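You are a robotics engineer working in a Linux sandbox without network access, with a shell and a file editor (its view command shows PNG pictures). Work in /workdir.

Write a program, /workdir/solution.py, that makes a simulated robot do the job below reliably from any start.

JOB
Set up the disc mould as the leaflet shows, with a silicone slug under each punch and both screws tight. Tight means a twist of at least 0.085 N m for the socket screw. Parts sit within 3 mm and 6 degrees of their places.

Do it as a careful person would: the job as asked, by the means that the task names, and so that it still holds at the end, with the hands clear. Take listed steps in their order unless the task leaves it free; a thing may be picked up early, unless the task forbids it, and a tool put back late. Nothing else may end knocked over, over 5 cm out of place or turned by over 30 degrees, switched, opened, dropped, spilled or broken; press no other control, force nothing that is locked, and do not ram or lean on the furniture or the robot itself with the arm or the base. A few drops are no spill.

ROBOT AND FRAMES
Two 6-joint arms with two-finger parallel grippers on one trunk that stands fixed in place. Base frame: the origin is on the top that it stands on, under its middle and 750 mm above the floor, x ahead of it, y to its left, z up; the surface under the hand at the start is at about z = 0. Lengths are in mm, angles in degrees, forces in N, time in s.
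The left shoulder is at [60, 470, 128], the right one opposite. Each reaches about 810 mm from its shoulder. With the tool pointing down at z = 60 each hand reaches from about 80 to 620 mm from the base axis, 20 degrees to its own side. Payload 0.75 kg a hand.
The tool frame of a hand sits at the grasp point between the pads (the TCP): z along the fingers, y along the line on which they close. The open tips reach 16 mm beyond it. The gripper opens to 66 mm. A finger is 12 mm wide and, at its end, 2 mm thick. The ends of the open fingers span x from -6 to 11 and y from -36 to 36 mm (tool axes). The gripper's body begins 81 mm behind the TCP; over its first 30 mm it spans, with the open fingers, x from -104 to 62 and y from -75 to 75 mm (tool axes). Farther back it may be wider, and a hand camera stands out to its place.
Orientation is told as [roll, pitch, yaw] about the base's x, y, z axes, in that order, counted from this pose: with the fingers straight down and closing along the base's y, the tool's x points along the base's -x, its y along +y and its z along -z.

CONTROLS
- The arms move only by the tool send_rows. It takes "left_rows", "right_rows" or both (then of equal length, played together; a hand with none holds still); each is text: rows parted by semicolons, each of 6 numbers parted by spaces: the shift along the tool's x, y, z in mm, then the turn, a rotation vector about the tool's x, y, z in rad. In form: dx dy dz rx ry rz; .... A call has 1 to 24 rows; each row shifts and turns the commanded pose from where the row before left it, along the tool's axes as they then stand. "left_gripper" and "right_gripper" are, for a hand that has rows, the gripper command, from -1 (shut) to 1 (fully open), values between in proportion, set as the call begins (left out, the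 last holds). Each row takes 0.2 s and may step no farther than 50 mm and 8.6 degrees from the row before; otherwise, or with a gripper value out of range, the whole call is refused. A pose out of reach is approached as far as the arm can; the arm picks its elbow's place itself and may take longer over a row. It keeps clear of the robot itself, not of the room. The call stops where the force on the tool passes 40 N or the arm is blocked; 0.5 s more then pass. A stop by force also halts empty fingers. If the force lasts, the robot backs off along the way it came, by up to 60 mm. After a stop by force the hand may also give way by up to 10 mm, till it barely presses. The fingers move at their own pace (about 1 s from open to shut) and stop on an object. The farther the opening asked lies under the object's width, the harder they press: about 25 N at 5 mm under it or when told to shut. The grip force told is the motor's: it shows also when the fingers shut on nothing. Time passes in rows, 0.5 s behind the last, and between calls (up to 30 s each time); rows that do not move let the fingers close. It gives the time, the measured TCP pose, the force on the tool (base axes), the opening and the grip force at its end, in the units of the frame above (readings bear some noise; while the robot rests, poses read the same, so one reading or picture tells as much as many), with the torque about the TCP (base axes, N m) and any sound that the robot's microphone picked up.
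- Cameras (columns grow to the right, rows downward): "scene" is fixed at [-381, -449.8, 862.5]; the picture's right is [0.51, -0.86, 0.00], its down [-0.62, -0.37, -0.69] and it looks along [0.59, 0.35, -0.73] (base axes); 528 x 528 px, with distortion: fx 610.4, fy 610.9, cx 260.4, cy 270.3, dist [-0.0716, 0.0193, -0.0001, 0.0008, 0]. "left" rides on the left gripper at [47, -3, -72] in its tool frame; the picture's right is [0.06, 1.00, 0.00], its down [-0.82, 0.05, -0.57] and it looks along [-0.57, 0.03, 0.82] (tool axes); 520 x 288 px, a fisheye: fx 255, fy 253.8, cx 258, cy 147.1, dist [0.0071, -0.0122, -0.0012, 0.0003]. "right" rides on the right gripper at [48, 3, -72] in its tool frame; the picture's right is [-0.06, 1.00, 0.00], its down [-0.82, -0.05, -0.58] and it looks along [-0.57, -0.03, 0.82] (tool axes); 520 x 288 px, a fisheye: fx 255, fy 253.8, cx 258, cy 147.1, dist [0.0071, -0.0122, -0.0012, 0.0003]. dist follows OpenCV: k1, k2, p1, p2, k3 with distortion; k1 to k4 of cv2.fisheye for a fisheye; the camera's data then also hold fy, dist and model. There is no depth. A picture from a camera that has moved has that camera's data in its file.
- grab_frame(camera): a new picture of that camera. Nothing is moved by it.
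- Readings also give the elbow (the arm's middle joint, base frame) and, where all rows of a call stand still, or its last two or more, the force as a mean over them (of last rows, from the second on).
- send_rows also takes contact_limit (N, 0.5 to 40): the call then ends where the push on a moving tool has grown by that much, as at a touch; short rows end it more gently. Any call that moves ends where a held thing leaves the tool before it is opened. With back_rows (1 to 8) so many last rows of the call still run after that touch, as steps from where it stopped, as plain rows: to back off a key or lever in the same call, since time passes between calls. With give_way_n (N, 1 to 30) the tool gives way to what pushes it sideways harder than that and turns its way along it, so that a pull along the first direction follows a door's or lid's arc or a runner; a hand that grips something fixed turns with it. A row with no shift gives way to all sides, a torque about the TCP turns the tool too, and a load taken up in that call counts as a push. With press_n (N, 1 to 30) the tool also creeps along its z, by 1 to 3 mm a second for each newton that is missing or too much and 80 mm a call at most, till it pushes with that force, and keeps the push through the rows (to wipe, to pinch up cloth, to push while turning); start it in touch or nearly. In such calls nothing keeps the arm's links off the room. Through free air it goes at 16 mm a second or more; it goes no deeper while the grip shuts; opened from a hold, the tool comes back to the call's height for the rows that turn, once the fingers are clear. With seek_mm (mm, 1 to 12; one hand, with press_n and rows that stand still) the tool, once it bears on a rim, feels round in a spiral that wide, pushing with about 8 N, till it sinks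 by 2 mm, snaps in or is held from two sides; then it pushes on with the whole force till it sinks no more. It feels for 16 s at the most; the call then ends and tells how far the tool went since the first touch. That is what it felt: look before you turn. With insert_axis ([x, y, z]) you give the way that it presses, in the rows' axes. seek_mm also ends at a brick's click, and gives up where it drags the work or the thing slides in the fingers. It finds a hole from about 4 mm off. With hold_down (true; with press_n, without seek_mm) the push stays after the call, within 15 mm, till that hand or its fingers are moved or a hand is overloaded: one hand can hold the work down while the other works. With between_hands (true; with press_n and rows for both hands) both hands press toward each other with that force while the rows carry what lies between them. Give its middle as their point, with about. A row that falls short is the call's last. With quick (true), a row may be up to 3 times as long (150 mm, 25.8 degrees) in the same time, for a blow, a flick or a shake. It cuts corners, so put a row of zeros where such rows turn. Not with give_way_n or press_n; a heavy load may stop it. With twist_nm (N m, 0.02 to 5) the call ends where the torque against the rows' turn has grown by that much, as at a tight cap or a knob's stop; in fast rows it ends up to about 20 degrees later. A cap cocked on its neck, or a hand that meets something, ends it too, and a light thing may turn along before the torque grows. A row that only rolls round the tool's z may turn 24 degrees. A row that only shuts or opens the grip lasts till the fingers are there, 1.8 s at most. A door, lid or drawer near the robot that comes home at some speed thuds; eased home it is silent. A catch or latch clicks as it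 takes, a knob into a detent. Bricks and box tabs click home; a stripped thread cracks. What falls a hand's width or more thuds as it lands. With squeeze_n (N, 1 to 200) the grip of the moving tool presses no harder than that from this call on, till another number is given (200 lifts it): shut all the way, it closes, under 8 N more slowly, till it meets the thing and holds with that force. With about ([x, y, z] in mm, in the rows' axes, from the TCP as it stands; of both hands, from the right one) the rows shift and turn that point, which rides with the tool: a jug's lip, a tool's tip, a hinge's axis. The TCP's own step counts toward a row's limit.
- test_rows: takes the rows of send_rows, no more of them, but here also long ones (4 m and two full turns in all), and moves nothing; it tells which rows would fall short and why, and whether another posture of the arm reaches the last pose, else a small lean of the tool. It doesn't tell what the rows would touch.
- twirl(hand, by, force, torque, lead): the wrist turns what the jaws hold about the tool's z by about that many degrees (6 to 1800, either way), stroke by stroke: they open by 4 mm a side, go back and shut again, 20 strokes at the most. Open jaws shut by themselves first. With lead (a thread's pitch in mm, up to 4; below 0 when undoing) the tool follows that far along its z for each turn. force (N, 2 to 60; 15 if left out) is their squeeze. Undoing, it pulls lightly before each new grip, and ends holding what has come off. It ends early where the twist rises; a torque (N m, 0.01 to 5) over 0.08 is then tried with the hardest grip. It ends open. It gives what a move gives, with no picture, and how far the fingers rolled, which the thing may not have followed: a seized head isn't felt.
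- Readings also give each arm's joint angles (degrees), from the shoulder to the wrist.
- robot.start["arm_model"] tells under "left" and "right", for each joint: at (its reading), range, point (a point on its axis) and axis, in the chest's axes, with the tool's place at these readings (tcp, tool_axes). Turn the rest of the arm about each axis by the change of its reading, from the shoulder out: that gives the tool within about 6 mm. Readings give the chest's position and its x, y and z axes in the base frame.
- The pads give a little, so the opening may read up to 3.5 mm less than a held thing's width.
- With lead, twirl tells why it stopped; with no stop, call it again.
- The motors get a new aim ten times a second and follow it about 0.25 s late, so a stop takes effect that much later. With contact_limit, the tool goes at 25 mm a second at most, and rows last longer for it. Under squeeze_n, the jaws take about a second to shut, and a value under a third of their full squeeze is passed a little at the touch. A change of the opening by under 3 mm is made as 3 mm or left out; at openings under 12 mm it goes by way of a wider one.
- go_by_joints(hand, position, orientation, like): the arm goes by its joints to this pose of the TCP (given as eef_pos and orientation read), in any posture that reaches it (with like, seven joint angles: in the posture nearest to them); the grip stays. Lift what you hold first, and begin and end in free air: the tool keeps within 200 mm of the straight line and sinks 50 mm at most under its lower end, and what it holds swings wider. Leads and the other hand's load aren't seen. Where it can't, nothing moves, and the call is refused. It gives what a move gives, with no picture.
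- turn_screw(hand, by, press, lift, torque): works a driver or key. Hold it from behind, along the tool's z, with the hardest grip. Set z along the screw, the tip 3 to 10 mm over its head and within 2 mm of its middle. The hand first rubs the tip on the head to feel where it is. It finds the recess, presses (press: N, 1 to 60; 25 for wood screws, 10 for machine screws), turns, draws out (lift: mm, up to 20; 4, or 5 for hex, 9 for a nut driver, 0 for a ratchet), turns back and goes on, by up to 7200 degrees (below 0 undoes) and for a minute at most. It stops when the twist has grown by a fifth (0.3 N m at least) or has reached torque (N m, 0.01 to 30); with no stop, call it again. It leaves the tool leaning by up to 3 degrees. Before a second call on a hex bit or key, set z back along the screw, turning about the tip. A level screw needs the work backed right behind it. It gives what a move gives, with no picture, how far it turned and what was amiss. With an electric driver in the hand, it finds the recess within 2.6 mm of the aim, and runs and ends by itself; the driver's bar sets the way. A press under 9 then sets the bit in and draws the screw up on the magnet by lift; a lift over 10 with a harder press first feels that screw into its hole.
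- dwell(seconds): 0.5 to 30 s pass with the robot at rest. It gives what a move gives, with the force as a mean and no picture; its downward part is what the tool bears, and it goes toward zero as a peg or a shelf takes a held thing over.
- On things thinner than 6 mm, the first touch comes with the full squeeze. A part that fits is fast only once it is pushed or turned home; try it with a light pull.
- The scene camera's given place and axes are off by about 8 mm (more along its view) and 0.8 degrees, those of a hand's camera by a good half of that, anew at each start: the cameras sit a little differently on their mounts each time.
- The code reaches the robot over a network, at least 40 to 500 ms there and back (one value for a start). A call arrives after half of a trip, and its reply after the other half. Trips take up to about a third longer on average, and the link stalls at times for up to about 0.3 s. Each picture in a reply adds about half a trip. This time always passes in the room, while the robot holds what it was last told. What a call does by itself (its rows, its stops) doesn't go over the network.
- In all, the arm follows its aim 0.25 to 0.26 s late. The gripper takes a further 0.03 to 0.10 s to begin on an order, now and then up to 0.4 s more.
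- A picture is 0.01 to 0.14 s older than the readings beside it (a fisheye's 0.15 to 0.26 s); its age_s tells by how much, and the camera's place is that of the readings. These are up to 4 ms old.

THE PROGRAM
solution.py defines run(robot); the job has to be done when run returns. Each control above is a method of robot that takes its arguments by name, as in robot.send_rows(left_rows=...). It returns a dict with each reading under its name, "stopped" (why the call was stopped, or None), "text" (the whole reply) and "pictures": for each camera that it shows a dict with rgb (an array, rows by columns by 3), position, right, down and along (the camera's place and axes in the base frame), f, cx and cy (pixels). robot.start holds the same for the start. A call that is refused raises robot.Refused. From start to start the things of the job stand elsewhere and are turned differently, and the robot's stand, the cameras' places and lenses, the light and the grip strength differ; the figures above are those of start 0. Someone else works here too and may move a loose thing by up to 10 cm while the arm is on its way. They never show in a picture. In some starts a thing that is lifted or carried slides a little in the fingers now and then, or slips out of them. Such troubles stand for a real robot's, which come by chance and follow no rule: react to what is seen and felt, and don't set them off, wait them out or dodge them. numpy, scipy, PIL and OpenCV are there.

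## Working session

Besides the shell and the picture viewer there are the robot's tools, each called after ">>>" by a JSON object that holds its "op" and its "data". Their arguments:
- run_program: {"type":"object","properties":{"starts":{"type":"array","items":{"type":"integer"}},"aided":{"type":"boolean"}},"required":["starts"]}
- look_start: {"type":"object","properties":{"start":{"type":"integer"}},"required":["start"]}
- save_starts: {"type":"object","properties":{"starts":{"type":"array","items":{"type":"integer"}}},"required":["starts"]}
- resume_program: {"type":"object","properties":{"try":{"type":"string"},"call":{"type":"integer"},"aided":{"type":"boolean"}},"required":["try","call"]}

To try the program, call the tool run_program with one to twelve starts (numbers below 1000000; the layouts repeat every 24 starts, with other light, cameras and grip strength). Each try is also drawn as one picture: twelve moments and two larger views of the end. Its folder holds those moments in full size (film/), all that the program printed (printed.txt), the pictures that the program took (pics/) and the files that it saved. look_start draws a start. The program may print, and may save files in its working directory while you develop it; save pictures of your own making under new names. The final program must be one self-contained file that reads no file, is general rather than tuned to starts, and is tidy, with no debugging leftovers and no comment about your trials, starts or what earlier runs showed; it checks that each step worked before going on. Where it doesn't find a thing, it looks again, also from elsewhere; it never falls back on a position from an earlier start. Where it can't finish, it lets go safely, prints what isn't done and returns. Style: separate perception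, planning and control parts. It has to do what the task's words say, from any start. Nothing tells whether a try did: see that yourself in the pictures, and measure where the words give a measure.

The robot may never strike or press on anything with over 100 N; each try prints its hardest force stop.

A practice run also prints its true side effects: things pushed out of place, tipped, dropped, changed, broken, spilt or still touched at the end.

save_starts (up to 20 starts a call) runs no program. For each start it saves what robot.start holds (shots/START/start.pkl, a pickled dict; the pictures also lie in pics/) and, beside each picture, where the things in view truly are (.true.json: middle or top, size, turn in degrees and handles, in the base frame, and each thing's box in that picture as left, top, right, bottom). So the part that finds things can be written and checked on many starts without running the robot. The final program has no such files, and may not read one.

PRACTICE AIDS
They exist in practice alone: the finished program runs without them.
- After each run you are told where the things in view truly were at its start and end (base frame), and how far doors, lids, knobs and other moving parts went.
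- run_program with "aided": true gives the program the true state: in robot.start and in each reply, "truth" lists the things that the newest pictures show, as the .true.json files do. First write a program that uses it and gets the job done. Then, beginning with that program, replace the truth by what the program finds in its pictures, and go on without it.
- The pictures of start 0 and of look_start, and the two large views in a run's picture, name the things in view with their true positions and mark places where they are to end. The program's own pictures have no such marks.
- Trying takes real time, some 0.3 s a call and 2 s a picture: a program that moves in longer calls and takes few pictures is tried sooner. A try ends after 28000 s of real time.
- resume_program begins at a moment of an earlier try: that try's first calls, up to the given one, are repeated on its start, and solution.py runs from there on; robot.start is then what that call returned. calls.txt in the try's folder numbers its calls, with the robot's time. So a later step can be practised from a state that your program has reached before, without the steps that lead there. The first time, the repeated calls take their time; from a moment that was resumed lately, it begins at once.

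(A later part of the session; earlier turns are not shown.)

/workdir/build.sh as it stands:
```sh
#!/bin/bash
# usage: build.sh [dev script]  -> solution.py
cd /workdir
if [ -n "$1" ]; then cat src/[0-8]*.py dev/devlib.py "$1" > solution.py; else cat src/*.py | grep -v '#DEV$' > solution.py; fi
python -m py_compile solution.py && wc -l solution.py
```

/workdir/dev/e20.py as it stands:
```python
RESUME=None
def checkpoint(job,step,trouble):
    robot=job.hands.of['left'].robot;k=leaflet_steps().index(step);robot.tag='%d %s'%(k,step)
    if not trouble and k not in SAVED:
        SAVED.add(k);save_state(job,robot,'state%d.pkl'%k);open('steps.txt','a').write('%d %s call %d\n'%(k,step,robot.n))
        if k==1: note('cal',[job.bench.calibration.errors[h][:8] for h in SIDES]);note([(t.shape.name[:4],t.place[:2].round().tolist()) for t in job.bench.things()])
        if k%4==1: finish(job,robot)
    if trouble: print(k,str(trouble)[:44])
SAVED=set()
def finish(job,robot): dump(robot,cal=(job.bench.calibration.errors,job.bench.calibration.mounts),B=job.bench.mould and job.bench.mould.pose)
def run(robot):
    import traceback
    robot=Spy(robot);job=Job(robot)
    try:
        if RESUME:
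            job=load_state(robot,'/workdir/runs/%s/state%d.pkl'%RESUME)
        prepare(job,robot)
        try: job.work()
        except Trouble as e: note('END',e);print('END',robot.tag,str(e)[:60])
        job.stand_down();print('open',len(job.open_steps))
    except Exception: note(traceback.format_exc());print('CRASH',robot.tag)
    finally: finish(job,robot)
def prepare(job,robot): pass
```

```bash
cd /workdir && cat src/60_fitter.py
```

```text
# ======================================================================================================
# Control: going about, and looking round
# ======================================================================================================

class Hands:
    """Both hands. One is at work while the other is parked."""

    def __init__(self, robot, bench):
        self.bench = bench
        self.of = {side: Hand(robot, side, bench.calibration) for side in SIDES}
        self.at_work = None

    @property
    def carrier(self):
        """The hand that holds a part, if one does."""
        return next((hand for hand in self.of.values() if hand.held), None)

    def use(self, side):
        """The hand of this side, with the other one out of its way."""
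        if self.at_work and self.at_work.side != side:
            self.park()
        self.at_work = self.of[side]
        return self.at_work

    def space(self, obstacles):
        return Space(self.at_work.side, [*self.bench.things(), *obstacles], self.at_work.opening, self.at_work.held)

    def travel(self, tool, obstacles=()):
        hand = self.at_work
        path = self.space(obstacles).path(hand.arm.joints(hand.tool), hand.arm.joints(tool))
        hand.swing(*[hand.calibration.joints(hand.side, hand.arm.tool(joints)) for joints in path])

    def park(self):
        if self.at_work:
            self.travel(self.at_work.arm.tool(PARK))
            self.at_work = None

    def withdraw(self):
        """Backs the hand at work away from a trouble, and notes where it has lost a part."""
        hand = self.at_work
        if hand is None:
            return
        hand.relax()
        if hand.held and hand.opening < 2:
            hand.held, self.bench.missed_at = None, carry(hand.tool, PINCH)
        if not hand.held and hand.squeeze > 5:
            hand.set_opening(hand.opening + 14)
        hand.rise(np.clip(150 - hand.tool[2, 3], 0, 45))

    def free(self, tools, least_gap, obstacles=()):
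        """Those of these poses at which the hand at work has room."""
        return [tool for tool, gap in zip(tools, self.space(obstacles).postures(tools)[1]) if gap > least_gap]

    def pictures_from(self, tools, obstacles=()):
        for tool in tools:
            self.travel(tool, obstacles)
            yield self.at_work.look()

    def open_hand(self, side):
        """The hand of this side, with its fingers out of its camera's way."""
        hand = self.use(side)
        if hand.opening < WIDEST_OPENING - 6:
            self.travel(hand.arm.tool(NEAR_VIEW + WAIST * np.clip(hand.joints[0], 20, 90)))
            hand.set_opening(WIDEST_OPENING)
        return hand

    def look_over(self, side, shift=0.0):
        """Pictures of all the bench that one hand can see."""
        arm = self.open_hand(side).arm
        return list(self.pictures_from(self.free([arm.tool(joints + WAIST * shift) for joints in SURVEY[side]], 22)))

    def look_at(self, place, side=None):
        """Pictures of a place from near by; with the nearer hand, unless one is named."""
        hand = self.open_hand(side or ("left" if place[1] > 0 else "right"))
        free = (next(iter(self.free(tools, 22)), None) for tools in views_of(hand.arm, place))
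        return list(self.pictures_from([tool for tool in free if tool is not None][:4]))


def mount_of(start, side):
    """The camera's pose on the gripper as the robot tells it."""
    data = start["pictures"][side]
    axes = Rotation.from_matrix(np.c_[data["right"], data["down"], data["along"]]).as_matrix()
    return inv(read_pose(start, side)) @ pose(data["position"], axes)


class Scout:
    """Takes the hand cameras round until the bench's things are known."""

    def __init__(self, hands, start):
        self.hands, self.bench, self.start = hands, hands.bench, start

    def calibrate(self):
        """Finds the cameras' mounts and the bolster. Returns the pictures that it took, for each side."""
        hands, calibration, pictures = self.hands, self.bench.calibration, {}
        calibration.sightings.clear()
        calibration.mounts.clear()
        for side in SIDES:
            pictures[side] = hands.look_over(side)
            calibration.set_mount(side, *fit_mount(pictures[side], mount_of(self.start, side)))
            for picture in pictures[side]:
                picture.mask_fingers(calibration.mount(side))
        for shift in (8, -8, None):
            if self.bench.find_mould(pictures["left"] + pictures["right"]):
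                return pictures
            for side in SIDES if shift else ():
                pictures[side] += hands.look_over(side, shift)
        raise Trouble("the bolster is not in sight")

    def survey(self):
        """Calibrates the arms and finds everything."""
        bench = self.bench
        for hand in self.hands.of.values():
            if hand is not self.hands.at_work:
                hand.swing(PARK)
        pictures = self.calibrate()
        bench.find_rack(pictures["right"])
        bench.find_leaflet(pictures["left"] + pictures["right"])
        for side in SIDES[::-1]:
            close = self.hands.look_at(bench.mould.place, side)
            bench.learn_from(bench.mould, close + pictures[side])
            pictures[side] += close
        if bench.rack:
            bench.learn_from(bench.rack, pictures["right"])
        for shape in (RETAINER, PRESS_PLATE):
            bench.find_spares(shape, 1, pictures["left"])
            for plate in bench.spares(shape):
                bench.learn_from(plate, pictures["left"])
        bench.find_leaflet(pictures["left"] + pictures["right"])
        bench.find_key(pictures["right"])
        for shape in (INSERT, PUNCH, SLUG):
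            bench.find_spares(shape, len(POCKETS), pictures[HANDLING[shape].side])

    def provide(self, shape, count):
        """Looks for parts of a shape while fewer than this count are known: where one was last missed, then all over."""
        bench, (first, second) = self.bench, sides_for(shape)

        def lacking():
            return len(bench.spares(shape)) < count

        def examine(place):
            pictures = self.hands.look_at(place)
            if shape in RACKED:
                bench.find_in_rack(shape, pictures)
            if lacking():
                bench.find_near(shape, place, pictures)

        missed_at, bench.missed_at = bench.missed_at, None
        if lacking() and missed_at is not None:
            examine(missed_at)
        for side, shift in ((first, 0), (second, 0), (first, 9)):
            if not lacking():
                return
            pictures = self.hands.look_over(side, shift)
            if shape in RACKED:
                bench.find_in_rack(shape, pictures)
            else:
                bench.find_spares(shape, count, pictures, least_support=0.2)
            for suspect in bench.suspects(shape, pictures)[:2] if lacking() and pictures else ():
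                if lacking():
                    examine(suspect)
        if not bench.spares(shape):
            raise Absent(f"no {shape.name} is in sight")

    def search_mould(self):
        """Looks for the mould with an empty hand, while the other keeps what it holds."""
        sides = [side for side, hand in self.hands.of.items() if not hand.held]
        if not any(self.bench.find_mould_again(self.hands.look_over(side, shift)) for shift in (0, 9) for side in sides):
            raise MouldMoved("the mould is not in sight")

    def pictures_over(self, point, obstacle):
        """Yields close pictures of a point of the mould, by the hand at work if that has room there."""
        hands = self.hands
        for side in sorted(SIDES, key=lambda side: hands.of[side] is not hands.at_work):
            tools = hands.free(views_over(hands.use(side).arm, point), 6, [obstacle])
            yield from hands.pictures_from(tools, [obstacle])
            if len(tools) > 1:
                return

    def inspect(self, seat, felt):
        """Looks into a seat. Returns whether its part is home, and else the part, if it sits there high or cocked.

        That the hand has just felt the part go home counts as much as one picture.
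        """
        bench, member = self.bench, Thing(seat.shape, seat.at(seat.home))
        highest = Thing(seat.shape, bench.mould.pose @ seat.at(seat.home if felt else seat.rim))
        top = carry(bench.mould.pose, (*seat.place, max(seat.home + seat.shape.height, seat.rim)))
        votes, sightings = int(felt), []
        for picture in itertools.chain([self.hands.at_work.look()] if felt else [], self.pictures_over(top, highest)):
            mould = bench.see_mould_with(picture, member)
            if mould is not None:
                sightings.append((picture, mould))
                votes += bench.judge(picture, mould, member, felt)
            if votes > 1:
                return True, None
        if not sightings and not felt:
            raise MouldMoved("the mould is not where it was")
        seen = bench.see_cocked(sightings, member, seat.rim - seat.home + 3)
        if seen is None:
            return votes > 0, None
        home = norm(seen[:3, 3] - member.place) < 3 and tilt_of(seen) < 6
        return home, None if home else Thing(seat.shape, sightings[-1][1] @ seen)

    def measure(self, seat):
        """The pose, in the mould's frame, of the plate on top, from the end at which the bolster juts out under it."""
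        bench, plate = self.bench, Thing(seat.shape, seat.at(seat.home))
        self.hands.use("left" if bench.mould.pose[1, 0] > 0 else "right")
        end = carry(bench.mould.pose, (*THERMOMETER_HOLE, seat.home - 10))
        pictures = self.pictures_over(end, Thing(seat.shape, bench.mould.pose @ plate.pose))
        return next((seen for seen in (bench.see_play(picture, plate) for picture in pictures) if seen is not None), None)


# ======================================================================================================
# Control: taking, setting in, tightening
# ======================================================================================================

class Fitter:
    """Handles the parts."""

    # Where the foot is aimed, from the hole as seen, at one attempt after another.
    AIMS = ((0, 0), (0, 0), *ring(0, 0, 0, 1.2, 4)[0][:, :2], (0, 0), *ring(0, 0, 0, 2.2, 6)[0][:, :2])
    SNUG_TWIST, TIGHT_TWIST = 0.06, 0.085

    def __init__(self, hands):
        self.hands, self.bench = hands, hands.bench
        self.failed_grasps = []
        self.was_at_seat = False

    def take(self, seat, parts, look=True):
        """Takes one of these parts for a seat and lifts it."""
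        self.grip(seat, parts, look)
        self.hands.at_work.rise(LIFT)

    def grip(self, seat, parts, look=True):
        """Shuts the fingers on one of these parts. Returns the pose at which it was seen."""
        bench, shape = self.bench, seat.shape
        grasp = Route(bench, seat, self.failed_grasps).grasp(parts)
        self.failed_grasps.append(grasp)
        hand, part, (part_tool, width) = self.hands.use(grasp.side), grasp.part, grip_on(shape, grasp.lean)
        seen, over = bench.pose_of(part), overhang(shape, inv(part_tool))
        note(' take', shape.name, grasp.side, grasp.lean, grasp.spin, seen[:3, 3], round(tilt_of(seen)))  #DEV
        hand.set_opening(grasp.opening)
        self.hands.travel(drawn_back(grasp.tool(seen), over + HOVER))
        if look:
            seen = bench.see_spare(hand.look(), part)
        if look and seen is not None:
            hand.slide(drawn_back(grasp.tool(seen), over + 6))
            seen = bench.see_spare(hand.look(), part, seen)
        if seen is None:
            bench.refute(part)
            raise Absent(f"the {shape.name} is not where it was")
        tool, frame = grasp.tool(seen), grasp.frame(seen)
        hand.slide(tool, 6)
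        if all(hand.home_in(carry(tool, PINCH)) > tolerance for tolerance in (3.0, 3.5)):
            raise Trouble(f"the fingers do not get to the {shape.name}")
        hand.set_opening(0)
        note('  shut', hand.opening, hand.squeeze, carry(hand.tool, PINCH) - carry(tool, PINCH))  #DEV
        if not hand.grips(width):
            bench.refute(part)
            raise Absent(f"the fingers have missed the {shape.name}")
        bench.forget(part)
        self.failed_grasps.remove(grasp)
        in_hand = shifted(inv(tool) @ frame, (carry(inv(hand.tool) @ tool, PINCH) - PINCH) * (1, 0, 1))
        hand.held = Held(shape, in_hand, width)
        return seen

    def see_held(self, picture):
        hand = self.hands.at_work
        if hand.opening < 2:
            raise Trouble(f"the {hand.held.shape.name} has slipped out")
        if self.bench.see_held(picture, hand.held) < 0.35 or not hand.grips(hand.held.width):
            raise Askew(f"the {hand.held.shape.name} lies askew in the hand")

    def see_hole(self, seat, mould=None):
        """Looks at the held part and at the mould. Returns the mould's pose as it suits this seat."""
        bench, hand = self.bench, self.hands.at_work
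        picture = hand.look()
        self.see_held(picture)
        blockers = [hand.held.seen_from(bench.calibration.mount(hand.side))]
        seen = bench.see_holder(picture, bench.mould, blockers, mould)
        if seen is None:
            if mould is None:
                raise MouldMoved("the mould is not where it was")
            return mould
        hole = seat.at(seat.rim)[:3, 3]
        rim = carry(seen, hole)
        for member in bench.mould.members:
            if seat.opens_in(member):
                fit = bench.see_member(picture, seen, member, blockers)
                note('  target %.2f %.2f' % (fit.score, fit.seen), carry(fit.pose @ inv(member.pose), hole) - hole)  #DEV
                rim = carry(seen @ fit.pose @ inv(member.pose), hole)
        level = upright(seen)
        return shifted(level, rim - carry(level, hole))

    def beside(self, tool):
        """A pose next to this one, which shows what a held plate hides."""
        options = [shifted(tool, tool[:3, 1] * shift) for shift in (-52, 52)]
        return options[np.argmax(self.hands.space(()).postures(options)[1])]

    def bring_in(self, seat):
        """Carries the held part to its seat and feels its foot into the hole. Returns the probe and the mould's pose."""
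        bench, hand = self.bench, self.hands.use(self.hands.carrier.side)
        self.see_held(hand.look())
        held, planned = hand.held, hand.held.pose
        cost, spin = plan_seating(bench, hand.side, seat, planned, held.width, short=1.4)
        if not np.isfinite(cost):
            raise Askew(f"this grasp of the {seat.shape.name} does not suit its seat")

        def part_over(mould, gap):
            if tilt_of(inv(planned) @ held.pose) > 10:
                raise Trouble(f"the {seat.shape.name} has turned in the fingers")
            return mould @ seat.at(seat.rim + gap) @ flat_pose(0, 0, spin)

        flat, over = isinstance(seat.shape, Block), part_over(bench.mould.pose, HOVER) @ inv(held.pose)
        self.hands.travel(self.beside(over) if flat else over)
        self.was_at_seat = True
        mould = self.see_hole(seat)
        if flat:
            hand.slide(part_over(mould, HOVER) @ inv(held.pose))
        probe = Probe(hand)
        for aim in self.AIMS:
            hand.slide(part_over(mould, 10) @ inv(held.pose), 8)
            mould = self.see_hole(seat, mould)
            note('  peck', aim, pose_gap(probe.pose, part_over(mould, 0)) * DEG)  #DEV
            if abs(probe.height - mould[2, 3] - seat.rim - 10) > 5 or tilt_of(probe.pose) > 1.2:
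                hand.slide(part_over(mould, 10) @ inv(held.pose), 8)
            if probe.enter(shifted(part_over(mould, 0), (*aim, 0))):
                return probe, mould
            probe.back_off()
        raise Askew(f"the {seat.shape.name} does not go in")

    def set_in(self, seat):
        """Sets the held part into its seat and lets go. Tells whether it was felt to go home."""
        probe, mould = self.bring_in(seat)
        bottom = carry(mould, (*seat.place, seat.home + seat.fall))
        tolerance, aim = 3.5 if seat.shape is SCREW else 1.5, bottom[2] - (6 if seat.shape is PUNCH else 2)
        probe.sink(aim)
        for radius in (2.0, 4.0, 4.0):
            if probe.height > bottom[2] + tolerance:
                probe.wiggle(radius, 1.0 if isinstance(seat.shape, Block) else 4.0)
                probe.sink(aim)
        for _ in range(2):
            if probe.height > bottom[2] + (1.2 if seat.shape is SCREW else 4.0):
                probe.centre(bottom)
                probe.sink(aim)
        note('  sunk to %.1f' % (probe.height - mould[2, 3]))  #DEV
        if seat.shape is PUNCH and probe.height < bottom[2] - 4.5:
            raise NoSlug("there is no slug under the punch")
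        felt = probe.height < bottom[2] + tolerance + 1 and probe.hand.grips(probe.held.width)
        if seat.shape is PRESS_PLATE and felt:
            probe.centre(bottom)
        self.let_go()
        return felt

    def shift(self, seat, lying):
        """Moves a plate, which lies at this pose of the mould's frame, to the middle of its seat."""
        seen = self.grip(seat, [Thing(seat.shape, self.bench.mould.pose @ lying)])
        Probe(self.hands.at_work).centre((seen @ inv(lying) @ seat.at(seat.home))[:3, 3])
        self.let_go()

    def let_go(self):
        hand, held = self.hands.at_work, self.hands.at_work.held
        hand.relax()
        hand.set_opening(held.width + HANDLING[held.shape].slack)
        hand.held = None
        hand.rise(overhang(held.shape, held.pose) + HOVER)

    def put_down(self, seat):
        """Puts the held part, which is meant for this seat, on a free place of the bench."""
        hand = self.hands.use(self.hands.carrier.side)
        rest = Route(self.bench, seat).rest(hand.side, hand.held)
        note(' put down', rest[:3, 3], round(tilt_of(rest)), round(lean_of(hand.held.pose)))  #DEV
        self.hands.travel(shifted(rest, UP * (HOVER + 8)) @ inv(hand.held.pose))
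        hand.slide(shifted(rest, UP * 9) @ inv(hand.held.pose), 8)
        probe = Probe(hand)
        probe.sink(rest[2, 3] - 3)
        self.bench.loose.append(Thing(hand.held.shape, on_bench(hand.held.shape, probe.pose)))
        self.let_go()

    def see_screw(self, screw):
        """Where the foot of a screw is that stands in the mould. Its known height rises if it is seen to be higher."""
        picture = self.hands.at_work.look()
        mould = self.bench.see_holder(picture, self.bench.mould)
        if mould is None:
            raise MouldMoved("the mould is not where it was")
        fit = self.bench.see_member(picture, mould, screw, rise=4.0, tilt=0.4)
        note('  screw %.2f %.2f' % (fit.score, fit.seen), fit.pose[:3, 3] - screw.place, screw.place[2], true_of(Seat(SCREW, screw.place[:2], 0, 0), self.bench))  #DEV
        if fit.score < 0.55:
            return carry(mould, screw.place)
        if fit.pose[2, 3] > screw.place[2] + 1.2:
            screw.place[2] = fit.pose[2, 3]
        return carry(mould, (*fit.pose[:2, 3], screw.place[2]))

    def come_to_screw(self, screw):
        """Brings the better hand over a screw, ready to turn it."""
        mould = self.bench.mould.pose
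        side, first, last = plan_strokes(self.bench.things(without=screw), carry(mould, (*screw.place[:2], SCREW_HOME)))
        hand = self.hands.use(side)
        note(' turn', side, first, last)  #DEV
        hand.set_opening(TURNING_OPENING + 6)
        self.hands.travel(turning_pose(carry(mould, screw.place) + UP * HOVER, first))
        return Turner(hand, self.see_screw(screw), first, last)

    def look_again(self, turner, screw):
        turner.hand.slide(shifted(turner.start, UP * 15), 8)
        turner.foot = self.see_screw(screw)

    def run_down(self, turner, screw, height):
        """Turns a screw until it is seen to be down to a height."""
        for _ in range(4):
            for _ in range(min(int(np.ceil((screw.place[2] - height) / turner.advance)), 5)):
                turner.stroke(Turner.QUICK)
                drop = min(turner.advance, screw.place[2] - SCREW_HOME)
                screw.place[2] -= drop
                turner.foot = turner.foot - UP * drop
            self.look_again(turner, screw)
            if screw.place[2] < height + 0.05:
                return
        raise Trouble("the screw does not go down")

    def start_screw(self, screw):
        turner = self.come_to_screw(screw)
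        self.run_down(turner, screw, SCREW_HOME + 3.5)
        turner.hand.rise(HOVER)

    def tighten(self, screw):
        """Runs a screw down and turns on while the fingers slip on its head. Tells whether the twist asked for was felt.

        The screw creeps on under the slipping fingers, and the weaker their squeeze, the more strokes that takes.
        """
        turner = self.come_to_screw(screw)
        self.run_down(turner, screw, SCREW_HOME)
        turner.reaches(self.SNUG_TWIST, 5)
        for count in range(int(np.clip(1.4 * (37 - turner.squeeze), 6, 22))):
            if count % 5 == 0:
                self.look_again(turner, screw)
            turner.stroke(Turner.SLOW)
        tight = turner.reaches(self.TIGHT_TWIST, 4)
        self.look_again(turner, screw)
        if screw.place[2] > SCREW_HOME + 0.05:
            raise Trouble("the screw is not down")
        turner.hand.rise(HOVER)
        return tight
```

```bash
cd /workdir && ./build.sh dev/e20.py && (timeout 500 python tmp/smoke.py 034_start46 300 19 2>&1 | tail -15); cat tmp/fin.py
```

```text
2872 solution.py
   0 == set in the press plate at (-12.0, 0.0) 
  57 == set in the thermometer at (88.0, 0.0) 
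open 0
calls 96 7 s
exec(open('/workdir/dev/off.py').read())
NAMES={'cavity insert':INSERT,'retainer plate':RETAINER,'press plate':PRESS_PLATE,'brass punch':PUNCH,'silicone slug':SLUG,'socket screw':SCREW,'guide pillar':PILLAR,'stem thermometer':THERMOMETER,'mould bolster':BOLSTER}
for run in sorted(sum((glob.glob('/workdir/runs/%s_start*'%a) for a in sys.argv[1:]),[]),key=lambda r:int(r.split('start')[1])):
    d=loadlog(run.split('/')[-1]);last={};out=[]
    for e in d['log']:
        if e['kind']=='pic':
            T=e['truth'] or []
            b=[t for t in T if t['name']=='mould bolster']
            if b: B=flat_pose(*b[0]['centre'][:2],b[0]['yaw'])
            for t in T:
                if t['name'] in NAMES and t['name']!='mould bolster' and 'B' in dir():
                    p=carry(inv(B),t['centre'])
                    if abs(p[0])<100 and abs(p[1])<30:
                        last[t['name'],int(round(p[0]/36))if t['name'] not in('press plate','retainer plate') else 0]=(p,t['tilt'],wrap(t['yaw']-yaw_of(B),180),t['foot_top_z'])
    s=run.split('/')[-1][4:]
    for nm in('press plate','retainer plate'):
        if (nm,0) in last: p,t,y,z=last[nm,0];s+=' %s (%.1f %.1f) y%d'%(nm[:3],p[0]+12,p[1],y)
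    s+=' pil '+' '.join('(%.1f %.1f t%d)'%(*(v[0][:2]-min(PILLAR_HOLES,key=lambda h:norm(h-v[0][:2]))),v[1]) for k,v in last.items() if k[0]=='guide pillar')
    s+=' z '+' '.join('%s%d'%(k[0].split()[1][:2],v[3][0]) for k,v in sorted(last.items()))
    print(s)
```

>>> {"op": "run_program", "data": {"starts": [53,54,55,56,57,58,59,60,61,62,63,64], "aided": true}}

```text
start 53: the program ran to its end; ended at 3397 s after 2357 calls; force stops 0; side effects: none; picture: runs/037_start53/film.png
truly, at the start (base frame, mm): mould bolster middle [213.0, -67.0, 14.0], turned -90.0 degrees; cavity insert middle [22.0, 91.0, 20.0], turned -124.0 degrees; silicone slug middle [145.0, -238.0, 6.0], turned -62.0 degrees; brass punch middle [103.0, -121.0, 14.0], turned -52.0 degrees; cavity insert middle [-11.0, 182.0, 20.0], turned -65.0 degrees; silicone slug middle [220.0, -193.0, 6.0], turned -94.0 degrees; brass punch middle [134.0, -293.0, 14.0], turned -110.0 degrees; cavity insert middle [52.0, 248.0, 20.0], turned -63.0 degrees; silicone slug middle [242.0, -278.0, 6.0], turned -123.0 degrees; brass punch middle [82.0, -339.0, 14.0], turned -85.0 degrees; retainer plate middle [160.0, 132.0, 6.0], turned -77.0 degrees; press plate middle [295.0, 213.0, 6.0], turned -68.0 degrees; guide pillar middle [295.0, -250.0, 44.0], turned -88.0 degrees; guide pillar middle [297.0, -300.0, 44.0], turned -88.0 degrees; stem thermometer middle [299.0, -358.0, 28.0], turned -88.0 degrees; socket screw middle [292.0, -160.0, 26.0], turned -88.0 degrees
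truly, at the end (base frame, mm): mould bolster middle [213.0, -66.0, 14.0], turned -90.0 degrees; retainer plate middle [213.0, -53.0, 34.0], turned -90.0 degrees; press plate middle [213.0, -51.0, 74.0], turned -90.0 degrees; guide pillar middle [200.0, -121.0, 50.0], turned -30.0 degrees; guide pillar middle [226.0, 15.0, 50.0], turned -31.0 degrees; stem thermometer middle [213.0, -153.0, 34.0], turned -43.0 degrees; pin holder middle [295.0, -260.0, 13.0], turned -88.0 degrees; stock carton middle [547.0, 411.0, 50.0], turned -93.0 degrees; leaflet middle [500.0, -109.0, 133.0], turned -80.0 degrees; key rest middle [4.0, -189.0, 8.0], turned -103.0 degrees; hex key middle [9.0, -170.0, 19.0], turned -103.0 degrees
2 the left arm was stopped in row 5 (left hand
16 this grasp of the punch does not suit its se
17 the pillar is not home
17 the pillar is not home
17 the pillar is not home
17 the pillar is not home
17 the pillar is not home
17 the pillar is not home
17 the pillar is not home
17 the pillar is not home
17 the pillar is not home
17 the pillar is not home
17 the pillar is not home
17 the pillar is not home
17 the pillar is not home
open 0

start 54: the program ran to its end; ended at 1858 s after 1115 calls; force stops 0; side effects: none; picture: runs/037_start54/film.png
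truly, at the start (base frame, mm): mould bolster middle [151.0, -43.0, 14.0], turned -76.0 degrees; cavity insert middle [30.0, 108.0, 20.0], turned -91.0 degrees; silicone slug middle [338.0, -136.0, 6.0], turned -58.0 degrees; brass punch middle [59.0, -122.0, 14.0], turned -88.0 degrees; cavity insert middle [6.0, 183.0, 20.0], turned -85.0 degrees; silicone slug middle [144.0, -320.0, 6.0], turned -81.0 degrees; brass punch middle [35.0, -184.0, 14.0], turned -62.0 degrees; cavity insert middle [51.0, 257.0, 20.0], turned -87.0 degrees; silicone slug middle [98.0, -313.0, 6.0], turned -109.0 degrees; brass punch middle [249.0, -287.0, 14.0], turned -67.0 degrees; retainer plate middle [158.0, 181.0, 6.0], turned -71.0 degrees; press plate middle [287.0, 124.0, 6.0], turned -100.0 degrees; guide pillar middle [330.0, -286.0, 44.0], turned -91.0 degrees; guide pillar middle [329.0, -336.0, 44.0], turned -91.0 degrees; stem thermometer middle [327.0, -394.0, 28.0], turned -91.0 degrees; socket screw middle [332.0, -196.0, 26.0], turned -91.0 degrees
truly, at the end (base frame, mm): mould bolster middle [151.0, -42.0, 14.0], turned -76.0 degrees; cavity insert middle [140.0, 4.0, 30.0], turned -90.0 degrees; cavity insert middle [157.0, -66.0, 30.0], turned -60.0 degrees; cavity insert middle [148.0, -31.0, 30.0], turned -73.0 degrees; retainer plate middle [148.0, -31.0, 34.0], turned -76.0 degrees; press plate middle [149.0, -31.0, 74.0], turned -77.0 degrees; guide pillar middle [145.0, 39.0, 50.0], turned -76.0 degrees; guide pillar middle [151.0, -100.0, 50.0], turned -77.0 degrees; stem thermometer middle [172.0, -128.0, 34.0], turned -3.0 degrees; socket screw middle [120.0, 32.0, 33.0], turned -67.0 degrees; pin holder middle [330.0, -296.0, 13.0], turned -91.0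 degrees; key rest middle [29.0, -312.0, 8.0], turned -72.0 degrees; hex key middle [23.0, -293.0, 19.0], turned -72.0 degrees; stock carton middle [547.0, 411.0, 50.0], turned -93.0 degrees; leaflet middle [496.0, -67.0, 133.0], turned -97.0 degrees
12 this grasp of the slug does not suit its sea
13 this grasp of the slug does not suit its sea
open 0

start 55: the program ran to its end; ended at 1719 s after 1290 calls; force stops 0; side effects: none; picture: runs/037_start55/film.png
truly, at the start (base frame, mm): mould bolster middle [140.0, -82.0, 14.0], turned -120.0 degrees; cavity insert middle [14.0, 95.0, 20.0], turned -124.0 degrees; silicone slug middle [254.0, -186.0, 6.0], turned -66.0 degrees; brass punch middle [248.0, -231.0, 14.0], turned -86.0 degrees; cavity insert middle [46.0, 185.0, 20.0], turned -81.0 degrees; silicone slug middle [152.0, -228.0, 6.0], turned -79.0 degrees; brass punch middle [109.0, -250.0, 14.0], turned -119.0 degrees; cavity insert middle [38.0, 246.0, 20.0], turned -102.0 degrees; silicone slug middle [150.0, -273.0, 6.0], turned -85.0 degrees; brass punch middle [113.0, -343.0, 14.0], turned -99.0 degrees; retainer plate middle [130.0, 151.0, 6.0], turned -104.0 degrees; press plate middle [233.0, 231.0, 6.0], turned -99.0 degrees; guide pillar middle [312.0, -306.0, 44.0], turned -88.0 degrees; guide pillar middle [314.0, -356.0, 44.0], turned -88.0 degrees; stem thermometer middle [316.0, -414.0, 28.0], turned -88.0 degrees; stock carton middle [547.0, 411.0, 50.0], turned -93.0 degrees
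truly, at the end (base frame, mm): mould bolster middle [140.0, -81.0, 14.0], turned -120.0 degrees; cavity insert middle [163.0, -40.0, 30.0], turned -154.0 degrees; cavity insert middle [128.0, -102.0, 30.0], turned -64.0 degrees; cavity insert middle [146.0, -71.0, 30.0], turned -104.0 degrees; retainer plate middle [146.0, -71.0, 34.0], turned -120.0 degrees; press plate middle [146.0, -71.0, 74.0], turned -120.0 degrees; guide pillar middle [191.0, -18.0, 50.0], turned -103.0 degrees; guide pillar middle [101.0, -123.0, 50.0], turned -75.0 degrees; stem thermometer middle [96.0, -156.0, 34.0], turned -42.0 degrees; socket screw middle [123.0, -136.0, 33.0], turned -105.0 degrees; pin holder middle [312.0, -316.0, 13.0], turned -88.0 degrees; key rest middle [43.0, -282.0, 8.0], turned -80.0 degrees; hex key middle [39.0, -262.0, 19.0], turned -80.0 degrees; leaflet middle [442.0, 71.0, 133.0], turned -80.0 degrees; stock carton middle [547.0, 411.0, 50.0], turned -93.0 degrees
13 this grasp of the slug does not suit its sea
open 0

start 56: the program ran to its end; ended at 1928 s after 1607 calls; force stops 0; side effects: none; picture: runs/037_start56/film.png
truly, at the start (base frame, mm): mould bolster middle [166.0, 29.0, 14.0], turned -88.0 degrees; cavity insert middle [72.0, 83.0, 20.0], turned -127.0 degrees; silicone slug middle [159.0, -158.0, 6.0], turned -95.0 degrees; brass punch middle [117.0, -122.0, 14.0], turned -71.0 degrees; cavity insert middle [67.0, 200.0, 20.0], turned -122.0 degrees; silicone slug middle [141.0, -219.0, 6.0], turned -97.0 degrees; brass punch middle [196.0, -113.0, 14.0], turned -75.0 degrees; cavity insert middle [59.0, 322.0, 20.0], turned -52.0 degrees; silicone slug middle [95.0, -170.0, 6.0], turned -93.0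 degrees; brass punch middle [99.0, -269.0, 14.0], turned -71.0 degrees; retainer plate middle [135.0, 280.0, 6.0], turned -94.0 degrees; press plate middle [252.0, 267.0, 6.0], turned -92.0 degrees; guide pillar middle [297.0, -271.0, 44.0], turned -91.0 degrees; guide pillar middle [296.0, -321.0, 44.0], turned -91.0 degrees; stem thermometer middle [295.0, -379.0, 28.0], turned -91.0 degrees; socket screw middle [298.0, -181.0, 26.0], turned -91.0 degrees
truly, at the end (base frame, mm): mould bolster middle [166.0, 29.0, 14.0], turned -88.0 degrees; retainer plate middle [166.0, 41.0, 34.0], turned -88.0 degrees; press plate middle [165.0, 44.0, 74.0], turned -88.0 degrees; guide pillar middle [155.0, -26.0, 50.0], turned -54.0 degrees; guide pillar middle [176.0, 111.0, 50.0], turned -54.0 degrees; stem thermometer middle [169.0, -59.0, 34.0], turned -29.0 degrees; pin holder middle [296.0, -281.0, 13.0], turned -91.0 degrees; leaflet middle [469.0, 126.0, 133.0], turned -79.0 degrees; key rest middle [17.0, -166.0, 8.0], turned -104.0 degrees; stock carton middle [547.0, 461.0, 50.0], turned -93.0 degrees; hex key middle [22.0, -146.0, 19.0], turned -104.0 degrees
2 the insert is not where it was
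19 the press plate lies off its place
open 0

start 57: the program ran to its end; ended at 1597 s after 1080 calls; force stops 0; side effects: none; picture: runs/037_start57/film.png
truly, at the start (base frame, mm): mould bolster middle [165.0, -73.0, 14.0], turned -124.0 degrees; cavity insert middle [67.0, 128.0, 20.0], turned -96.0 degrees; silicone slug middle [301.0, -155.0, 6.0], turned -110.0 degrees; brass punch middle [151.0, -212.0, 14.0], turned -89.0 degrees; cavity insert middle [-4.0, 205.0, 20.0], turned -111.0 degrees; silicone slug middle [133.0, -317.0, 6.0], turned -121.0 degrees; brass punch middle [43.0, -307.0, 14.0], turned -78.0 degrees; cavity insert middle [49.0, 290.0, 20.0], turned -101.0 degrees; silicone slug middle [199.0, -240.0, 6.0], turned -98.0 degrees; brass punch middle [122.0, -262.0, 14.0], turned -101.0 degrees; retainer plate middle [152.0, 209.0, 6.0], turned -107.0 degrees; press plate middle [259.0, 199.0, 6.0], turned -102.0 degrees; guide pillar middle [279.0, -335.0, 44.0], turned -87.0 degrees; guide pillar middle [281.0, -385.0, 44.0], turned -87.0 degrees; stem thermometer middle [284.0, -443.0, 28.0], turned -87.0 degrees; socket screw middle [274.0, -245.0, 26.0], turned -87.0 degrees
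truly, at the end (base frame, mm): mould bolster middle [165.0, -73.0, 14.0], turned -124.0 degrees; retainer plate middle [172.0, -63.0, 34.0], turned -125.0 degrees; press plate middle [173.0, -63.0, 74.0], turned -125.0 degrees; guide pillar middle [221.0, -14.0, 50.0], turned -105.0 degrees; guide pillar middle [123.0, -112.0, 50.0], turned -60.0 degrees; stem thermometer middle [116.0, -145.0, 34.0], turned -31.0 degrees; socket screw middle [200.0, 1.0, 33.0], turned -82.0 degrees; socket screw middle [145.0, -126.0, 33.0], turned -78.0 degrees; pin holder middle [279.0, -345.0, 13.0], turned -87.0 degrees; key rest middle [14.0, -224.0, 8.0], turned -108.0 degrees; stock carton middle [547.0, 411.0, 50.0], turned -93.0 degrees; hex key middle [20.0, -205.0, 19.0], turned -108.0 degrees; leaflet middle [464.0, -36.0, 133.0], turned -84.0 degrees
13 this grasp of the slug does not suit its sea
open 0

start 58: the program ran to its end; ended at 1576 s after 1131 calls; force stops 0; side effects: none; picture: runs/037_start58/film.png
truly, at the start (base frame, mm): mould bolster middle [165.0, -27.0, 14.0], turned -94.0 degrees; cavity insert middle [83.0, 37.0, 20.0], turned -94.0 degrees; silicone slug middle [108.0, -243.0, 6.0], turned -56.0 degrees; brass punch middle [77.0, -150.0, 14.0], turned -115.0 degrees; cavity insert middle [78.0, 195.0, 20.0], turned -130.0 degrees; silicone slug middle [214.0, -180.0, 6.0], turned -64.0 degrees; brass punch middle [162.0, -187.0, 14.0], turned -100.0 degrees; cavity insert middle [20.0, 269.0, 20.0], turned -74.0 degrees; silicone slug middle [195.0, -268.0, 6.0], turned -64.0 degrees; brass punch middle [1.0, -274.0, 14.0], turned -73.0 degrees; retainer plate middle [151.0, 174.0, 6.0], turned -85.0 degrees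; press plate middle [271.0, 194.0, 6.0], turned -88.0 degrees; guide pillar middle [282.0, -322.0, 44.0], turned -88.0 degrees; guide pillar middle [284.0, -372.0, 44.0], turned -88.0 degrees; stem thermometer middle [286.0, -430.0, 28.0], turned -88.0 degrees; socket screw middle [279.0, -232.0, 26.0], turned -88.0 degrees
truly, at the end (base frame, mm): mould bolster middle [165.0, -27.0, 14.0], turned -94.0 degrees; retainer plate middle [166.0, -15.0, 34.0], turned -93.0 degrees; press plate middle [167.0, -14.0, 74.0], turned -94.0 degrees; guide pillar middle [183.0, 52.0, 50.0], turned -77.0 degrees; guide pillar middle [149.0, -82.0, 50.0], turned -48.0 degrees; stem thermometer middle [160.0, -115.0, 34.0], turned -17.0 degrees; socket screw middle [158.0, 54.0, 33.0], turned -69.0 degrees; pin holder middle [283.0, -332.0, 13.0], turned -88.0 degrees; key rest middle [59.0, -307.0, 8.0], turned -92.0 degrees; hex key middle [60.0, -287.0, 19.0], turned -92.0 degrees; stock carton middle [547.0, 411.0, 50.0], turned -93.0 degrees; leaflet middle [430.0, -53.0, 133.0], turned -92.0 degrees
4 the left arm was stopped in row 5 (left hand
open 0

start 59: the program ran to its end; ended at 1692 s after 1264 calls; force stops 0; side effects: none; picture: runs/037_start59/film.png
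truly, at the start (base frame, mm): mould bolster middle [202.0, -65.0, 14.0], turned -92.0 degrees; cavity insert middle [47.0, 83.0, 20.0], turned -129.0 degrees; silicone slug middle [120.0, -201.0, 6.0], turned -53.0 degrees; brass punch middle [106.0, -148.0, 14.0], turned -97.0 degrees; cavity insert middle [86.0, 200.0, 20.0], turned -91.0 degrees; silicone slug middle [197.0, -199.0, 6.0], turned -88.0 degrees; brass punch middle [-1.0, -187.0, 14.0], turned -95.0 degrees; cavity insert middle [32.0, 212.0, 20.0], turned -72.0 degrees; silicone slug middle [159.0, -374.0, 6.0], turned -64.0 degrees; brass punch middle [241.0, -280.0, 14.0], turned -84.0 degrees; retainer plate middle [149.0, 133.0, 6.0], turned -94.0 degrees; press plate middle [277.0, 134.0, 6.0], turned -116.0 degrees; guide pillar middle [310.0, -247.0, 44.0], turned -80.0 degrees; guide pillar middle [318.0, -296.0, 44.0], turned -80.0 degrees; stem thermometer middle [328.0, -354.0, 28.0], turned -80.0 degrees; socket screw middle [295.0, -158.0, 26.0], turned -80.0 degrees
truly, at the end (base frame, mm): mould bolster middle [202.0, -65.0, 14.0], turned -92.0 degrees; retainer plate middle [203.0, -53.0, 34.0], turned -92.0 degrees; press plate middle [203.0, -52.0, 74.0], turned -92.0 degrees; guide pillar middle [218.0, 15.0, 50.0], turned -69.0 degrees; guide pillar middle [188.0, -121.0, 50.0], turned -36.0 degrees; stem thermometer middle [200.0, -152.0, 34.0], turned -15.0 degrees; pin holder middle [311.0, -257.0, 13.0], turned -80.0 degrees; hex key middle [33.0, -308.0, 19.0], turned -117.0 degrees; key rest middle [24.0, -326.0, 8.0], turned -117.0 degrees; stock carton middle [547.0, 411.0, 50.0], turned -93.0 degrees; leaflet middle [497.0, -111.0, 133.0], turned -89.0 degrees
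13 this grasp of the slug does not suit its sea
20 the right arm was stopped in row 5 (right ha
open 0

start 60: the program ran to its end; ended at 1730 s after 1178 calls; force stops 0; side effects: none; picture: runs/037_start60/film.png
truly, at the start (base frame, mm): mould bolster middle [138.0, -34.0, 14.0], turned -104.0 degrees; cavity insert middle [-60.0, 71.0, 20.0], turned -113.0 degrees; silicone slug middle [120.0, -169.0, 6.0], turned -79.0 degrees; brass punch middle [39.0, -102.0, 14.0], turned -74.0 degrees; cavity insert middle [2.0, 92.0, 20.0], turned -120.0 degrees; silicone slug middle [65.0, -262.0, 6.0], turned -74.0 degrees; brass punch middle [216.0, -216.0, 14.0], turned -82.0 degrees; cavity insert middle [-61.0, 254.0, 20.0], turned -91.0 degrees; silicone slug middle [230.0, -306.0, 6.0], turned -92.0 degrees; brass punch middle [43.0, -218.0, 14.0], turned -69.0 degrees; retainer plate middle [75.0, 256.0, 6.0], turned -89.0 degrees; press plate middle [185.0, 195.0, 6.0], turned -73.0 degrees; guide pillar middle [275.0, -145.0, 44.0], turned -95.0 degrees; guide pillar middle [271.0, -195.0, 44.0], turned -95.0 degrees; stem thermometer middle [267.0, -252.0, 28.0], turned -95.0 degrees; socket screw middle [283.0, -55.0, 26.0], turned -95.0 degrees
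truly, at the end (base frame, mm): mould bolster middle [139.0, -34.0, 14.0], turned -104.0 degrees; retainer plate middle [141.0, -22.0, 34.0], turned -104.0 degrees; press plate middle [141.0, -22.0, 74.0], turned -104.0 degrees; guide pillar middle [170.0, 41.0, 50.0], turned -76.0 degrees; guide pillar middle [112.0, -85.0, 50.0], turned -88.0 degrees; stem thermometer middle [118.0, -119.0, 34.0], turned -110.0 degrees; socket screw middle [138.0, -91.0, 33.0], turned -98.0 degrees; socket screw middle [145.0, 47.0, 33.0], turned -95.0 degrees; pin holder middle [274.0, -155.0, 13.0], turned -95.0 degrees; stock carton middle [497.0, 461.0, 50.0], turned -93.0 degrees; leaflet middle [450.0, -104.0, 133.0], turned -98.0 degrees; key rest middle [-35.0, -221.0, 8.0], turned -81.0 degrees; hex key middle [-39.0, -202.0, 19.0], turned -81.0 degrees
13 this grasp of the slug does not suit its sea
open 0

start 61: the program ran to its end; ended at 2569 s after 1426 calls; force stops 0; side effects: none; picture: runs/037_start61/film.png
truly, at the start (base frame, mm): mould bolster middle [150.0, -20.0, 14.0], turned -114.0 degrees; cavity insert middle [29.0, 109.0, 20.0], turned -67.0 degrees; silicone slug middle [293.0, -98.0, 6.0], turned -81.0 degrees; cavity insert middle [-12.0, 171.0, 20.0], turned -117.0 degrees; silicone slug middle [234.0, -234.0, 6.0], turned -95.0 degrees; brass punch middle [77.0, -255.0, 14.0], turned -93.0 degrees; cavity insert middle [115.0, 337.0, 20.0], turned -126.0 degrees; silicone slug middle [147.0, -164.0, 6.0], turned -111.0 degrees; brass punch middle [115.0, -302.0, 14.0], turned -68.0 degrees; retainer plate middle [127.0, 214.0, 6.0], turned -101.0 degrees; press plate middle [224.0, 226.0, 6.0], turned -85.0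 degrees; guide pillar middle [290.0, -267.0, 44.0], turned -94.0 degrees; guide pillar middle [286.0, -316.0, 44.0], turned -94.0 degrees; stem thermometer middle [281.0, -374.0, 28.0], turned -94.0 degrees; socket screw middle [296.0, -177.0, 26.0], turned -94.0 degrees; socket screw middle [293.0, -219.0, 26.0], turned -94.0 degrees
truly, at the end (base frame, mm): mould bolster middle [151.0, -20.0, 14.0], turned -114.0 degrees; cavity insert middle [156.0, -8.0, 30.0], turned -93.0 degrees; cavity insert middle [141.0, -42.0, 30.0], turned -96.0 degrees; cavity insert middle [170.0, 24.0, 30.0], turned -134.0 degrees; retainer plate middle [156.0, -9.0, 34.0], turned -114.0 degrees; press plate middle [156.0, -10.0, 74.0], turned -114.0 degrees; guide pillar middle [195.0, 48.0, 50.0], turned -102.0 degrees; guide pillar middle [116.0, -66.0, 50.0], turned -75.0 degrees; stem thermometer middle [114.0, -99.0, 34.0], turned -74.0 degrees; socket screw middle [139.0, -76.0, 33.0], turned 88.0 degrees; socket screw middle [172.0, 59.0, 33.0], turned -143.0 degrees; pin holder middle [289.0, -277.0, 13.0], turned -94.0 degrees; key rest middle [12.0, -215.0, 8.0], turned -103.0 degrees; leaflet middle [454.0, 81.0, 133.0], turned -83.0 degrees; hex key middle [17.0, -195.0, 19.0], turned -103.0 degrees
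open 0

start 62: the program ran to its end; ended at 1754 s after 1299 calls; force stops 0; side effects: none; picture: runs/037_start62/film.png
truly, at the start (base frame, mm): mould bolster middle [178.0, -20.0, 14.0], turned -81.0 degrees; cavity insert middle [106.0, 121.0, 20.0], turned -57.0 degrees; silicone slug middle [203.0, -228.0, 6.0], turned -68.0 degrees; brass punch middle [8.0, -124.0, 14.0], turned -78.0 degrees; cavity insert middle [84.0, 184.0, 20.0], turned -72.0 degrees; silicone slug middle [128.0, -181.0, 6.0], turned -94.0 degrees; brass punch middle [185.0, -171.0, 14.0], turned -115.0 degrees; silicone slug middle [120.0, -321.0, 6.0], turned -69.0 degrees; brass punch middle [142.0, -233.0, 14.0], turned -92.0 degrees; retainer plate middle [187.0, 195.0, 6.0], turned -82.0 degrees; press plate middle [313.0, 82.0, 6.0], turned -57.0 degrees; guide pillar middle [277.0, -214.0, 44.0], turned -96.0 degrees; guide pillar middle [272.0, -264.0, 44.0], turned -96.0 degrees; stem thermometer middle [266.0, -322.0, 28.0], turned -96.0 degrees; socket screw middle [286.0, -125.0, 26.0], turned -96.0 degrees; socket screw middle [282.0, -166.0, 26.0], turned -96.0 degrees
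truly, at the end (base frame, mm): mould bolster middle [178.0, -20.0, 14.0], turned -81.0 degrees; retainer plate middle [177.0, -8.0, 34.0], turned -81.0 degrees; press plate middle [176.0, -5.0, 74.0], turned -81.0 degrees; guide pillar middle [179.0, 62.0, 50.0], turned -69.0 degrees; guide pillar middle [174.0, -76.0, 50.0], turned -70.0 degrees; stem thermometer middle [193.0, -106.0, 34.0], turned -70.0 degrees; pin holder middle [276.0, -224.0, 13.0], turned -96.0 degrees; leaflet middle [495.0, -169.0, 133.0], turned -91.0 degrees; key rest middle [44.0, -228.0, 8.0], turned -109.0 degrees; hex key middle [51.0, -209.0, 19.0], turned -109.0 degrees; stock carton middle [547.0, 411.0, 50.0], turned -93.0 degrees
3 the left arm was stopped in row 5 (left hand
4 the left arm was stopped in row 5 (left hand
4 the left arm was stopped in row 7 (left hand
13 this grasp of the slug does not suit its sea
open 0

start 63: the program ran to its end; ended at 1685 s after 1329 calls; force stops 0; side effects: none; picture: runs/037_start63/film.png
truly, at the start (base frame, mm): mould bolster middle [111.0, -19.0, 14.0], turned -92.0 degrees; cavity insert middle [4.0, 131.0, 20.0], turned -103.0 degrees; silicone slug middle [162.0, -186.0, 6.0], turned -66.0 degrees; brass punch middle [-3.0, -159.0, 14.0], turned -87.0 degrees; cavity insert middle [31.0, 220.0, 20.0], turned -61.0 degrees; silicone slug middle [122.0, -243.0, 6.0], turned -107.0 degrees; brass punch middle [74.0, -215.0, 14.0], turned -84.0 degrees; cavity insert middle [-56.0, 181.0, 20.0], turned -124.0 degrees; silicone slug middle [64.0, -294.0, 6.0], turned -98.0 degrees; brass punch middle [109.0, -340.0, 14.0], turned -72.0 degrees; retainer plate middle [152.0, 207.0, 6.0], turned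 -101.0 degrees; press plate middle [250.0, 226.0, 6.0], turned -91.0 degrees; guide pillar middle [227.0, -220.0, 44.0], turned -84.0 degrees; guide pillar middle [233.0, -269.0, 44.0], turned -84.0 degrees; stem thermometer middle [239.0, -327.0, 28.0], turned -84.0 degrees; socket screw middle [218.0, -130.0, 26.0], turned -84.0 degrees
truly, at the end (base frame, mm): mould bolster middle [111.0, -18.0, 14.0], turned -92.0 degrees; retainer plate middle [112.0, -6.0, 34.0], turned -92.0 degrees; press plate middle [112.0, -7.0, 74.0], turned -92.0 degrees; guide pillar middle [127.0, 61.0, 50.0], turned -71.0 degrees; guide pillar middle [96.0, -73.0, 50.0], turned -56.0 degrees; stem thermometer middle [109.0, -105.0, 34.0], turned -118.0 degrees; socket screw middle [122.0, -75.0, 33.0], turned -69.0 degrees; pin holder middle [229.0, -230.0, 13.0], turned -84.0 degrees; stock carton middle [497.0, 461.0, 50.0], turned -93.0 degrees; key rest middle [-5.0, -294.0, 8.0], turned -65.0 degrees; hex key middle [-13.0, -276.0, 19.0], turned -65.0 degrees; leaflet middle [440.0, 47.0, 133.0], turned -93.0 degrees
13 this grasp of the slug does not suit its sea
14 the right arm was stopped in row 7 (right ha
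open 0

start 64: the program ran to its end; ended at 1936 s after 1297 calls; force stops 0; side effects: none; picture: runs/037_start64/film.png
truly, at the start (base frame, mm): mould bolster middle [209.0, 2.0, 14.0], turned -79.0 degrees; cavity insert middle [9.0, 98.0, 20.0], turned -102.0 degrees; silicone slug middle [197.0, -195.0, 6.0], turned -104.0 degrees; brass punch middle [29.0, -103.0, 14.0], turned -80.0 degrees; cavity insert middle [39.0, 185.0, 20.0], turned -119.0 degrees; silicone slug middle [189.0, -234.0, 6.0], turned -118.0 degrees; brass punch middle [127.0, -169.0, 14.0], turned -84.0 degrees; cavity insert middle [142.0, 330.0, 20.0], turned -78.0 degrees; silicone slug middle [240.0, -178.0, 6.0], turned -81.0 degrees; brass punch middle [137.0, -336.0, 14.0], turned -61.0 degrees; retainer plate middle [116.0, 159.0, 6.0], turned -89.0 degrees; press plate middle [283.0, 240.0, 6.0], turned -121.0 degrees; guide pillar middle [298.0, -167.0, 44.0], turned -90.0 degrees; guide pillar middle [298.0, -217.0, 44.0], turned -90.0 degrees; stem thermometer middle [298.0, -275.0, 28.0], turned -90.0 degrees; socket screw middle [298.0, -77.0, 26.0], turned -90.0 degrees
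truly, at the end (base frame, mm): mould bolster middle [210.0, 2.0, 14.0], turned -79.0 degrees; retainer plate middle [208.0, 13.0, 34.0], turned -79.0 degrees; press plate middle [208.0, 14.0, 74.0], turned -79.0 degrees; guide pillar middle [207.0, -56.0, 50.0], turned -54.0 degrees; guide pillar middle [208.0, 83.0, 50.0], turned -68.0 degrees; stem thermometer middle [226.0, -83.0, 34.0], turned -35.0 degrees; socket screw middle [182.0, 79.0, 33.0], turned -99.0 degrees; pin holder middle [298.0, -177.0, 13.0], turned -90.0 degrees; key rest middle [57.0, -249.0, 8.0], turned -64.0 degrees; hex key middle [48.0, -231.0, 19.0], turned -64.0 degrees; leaflet middle [495.0, 54.0, 133.0], turned -81.0 degrees
15 the punch is not where it was
16 this grasp of the punch does not suit its se
open 0
```

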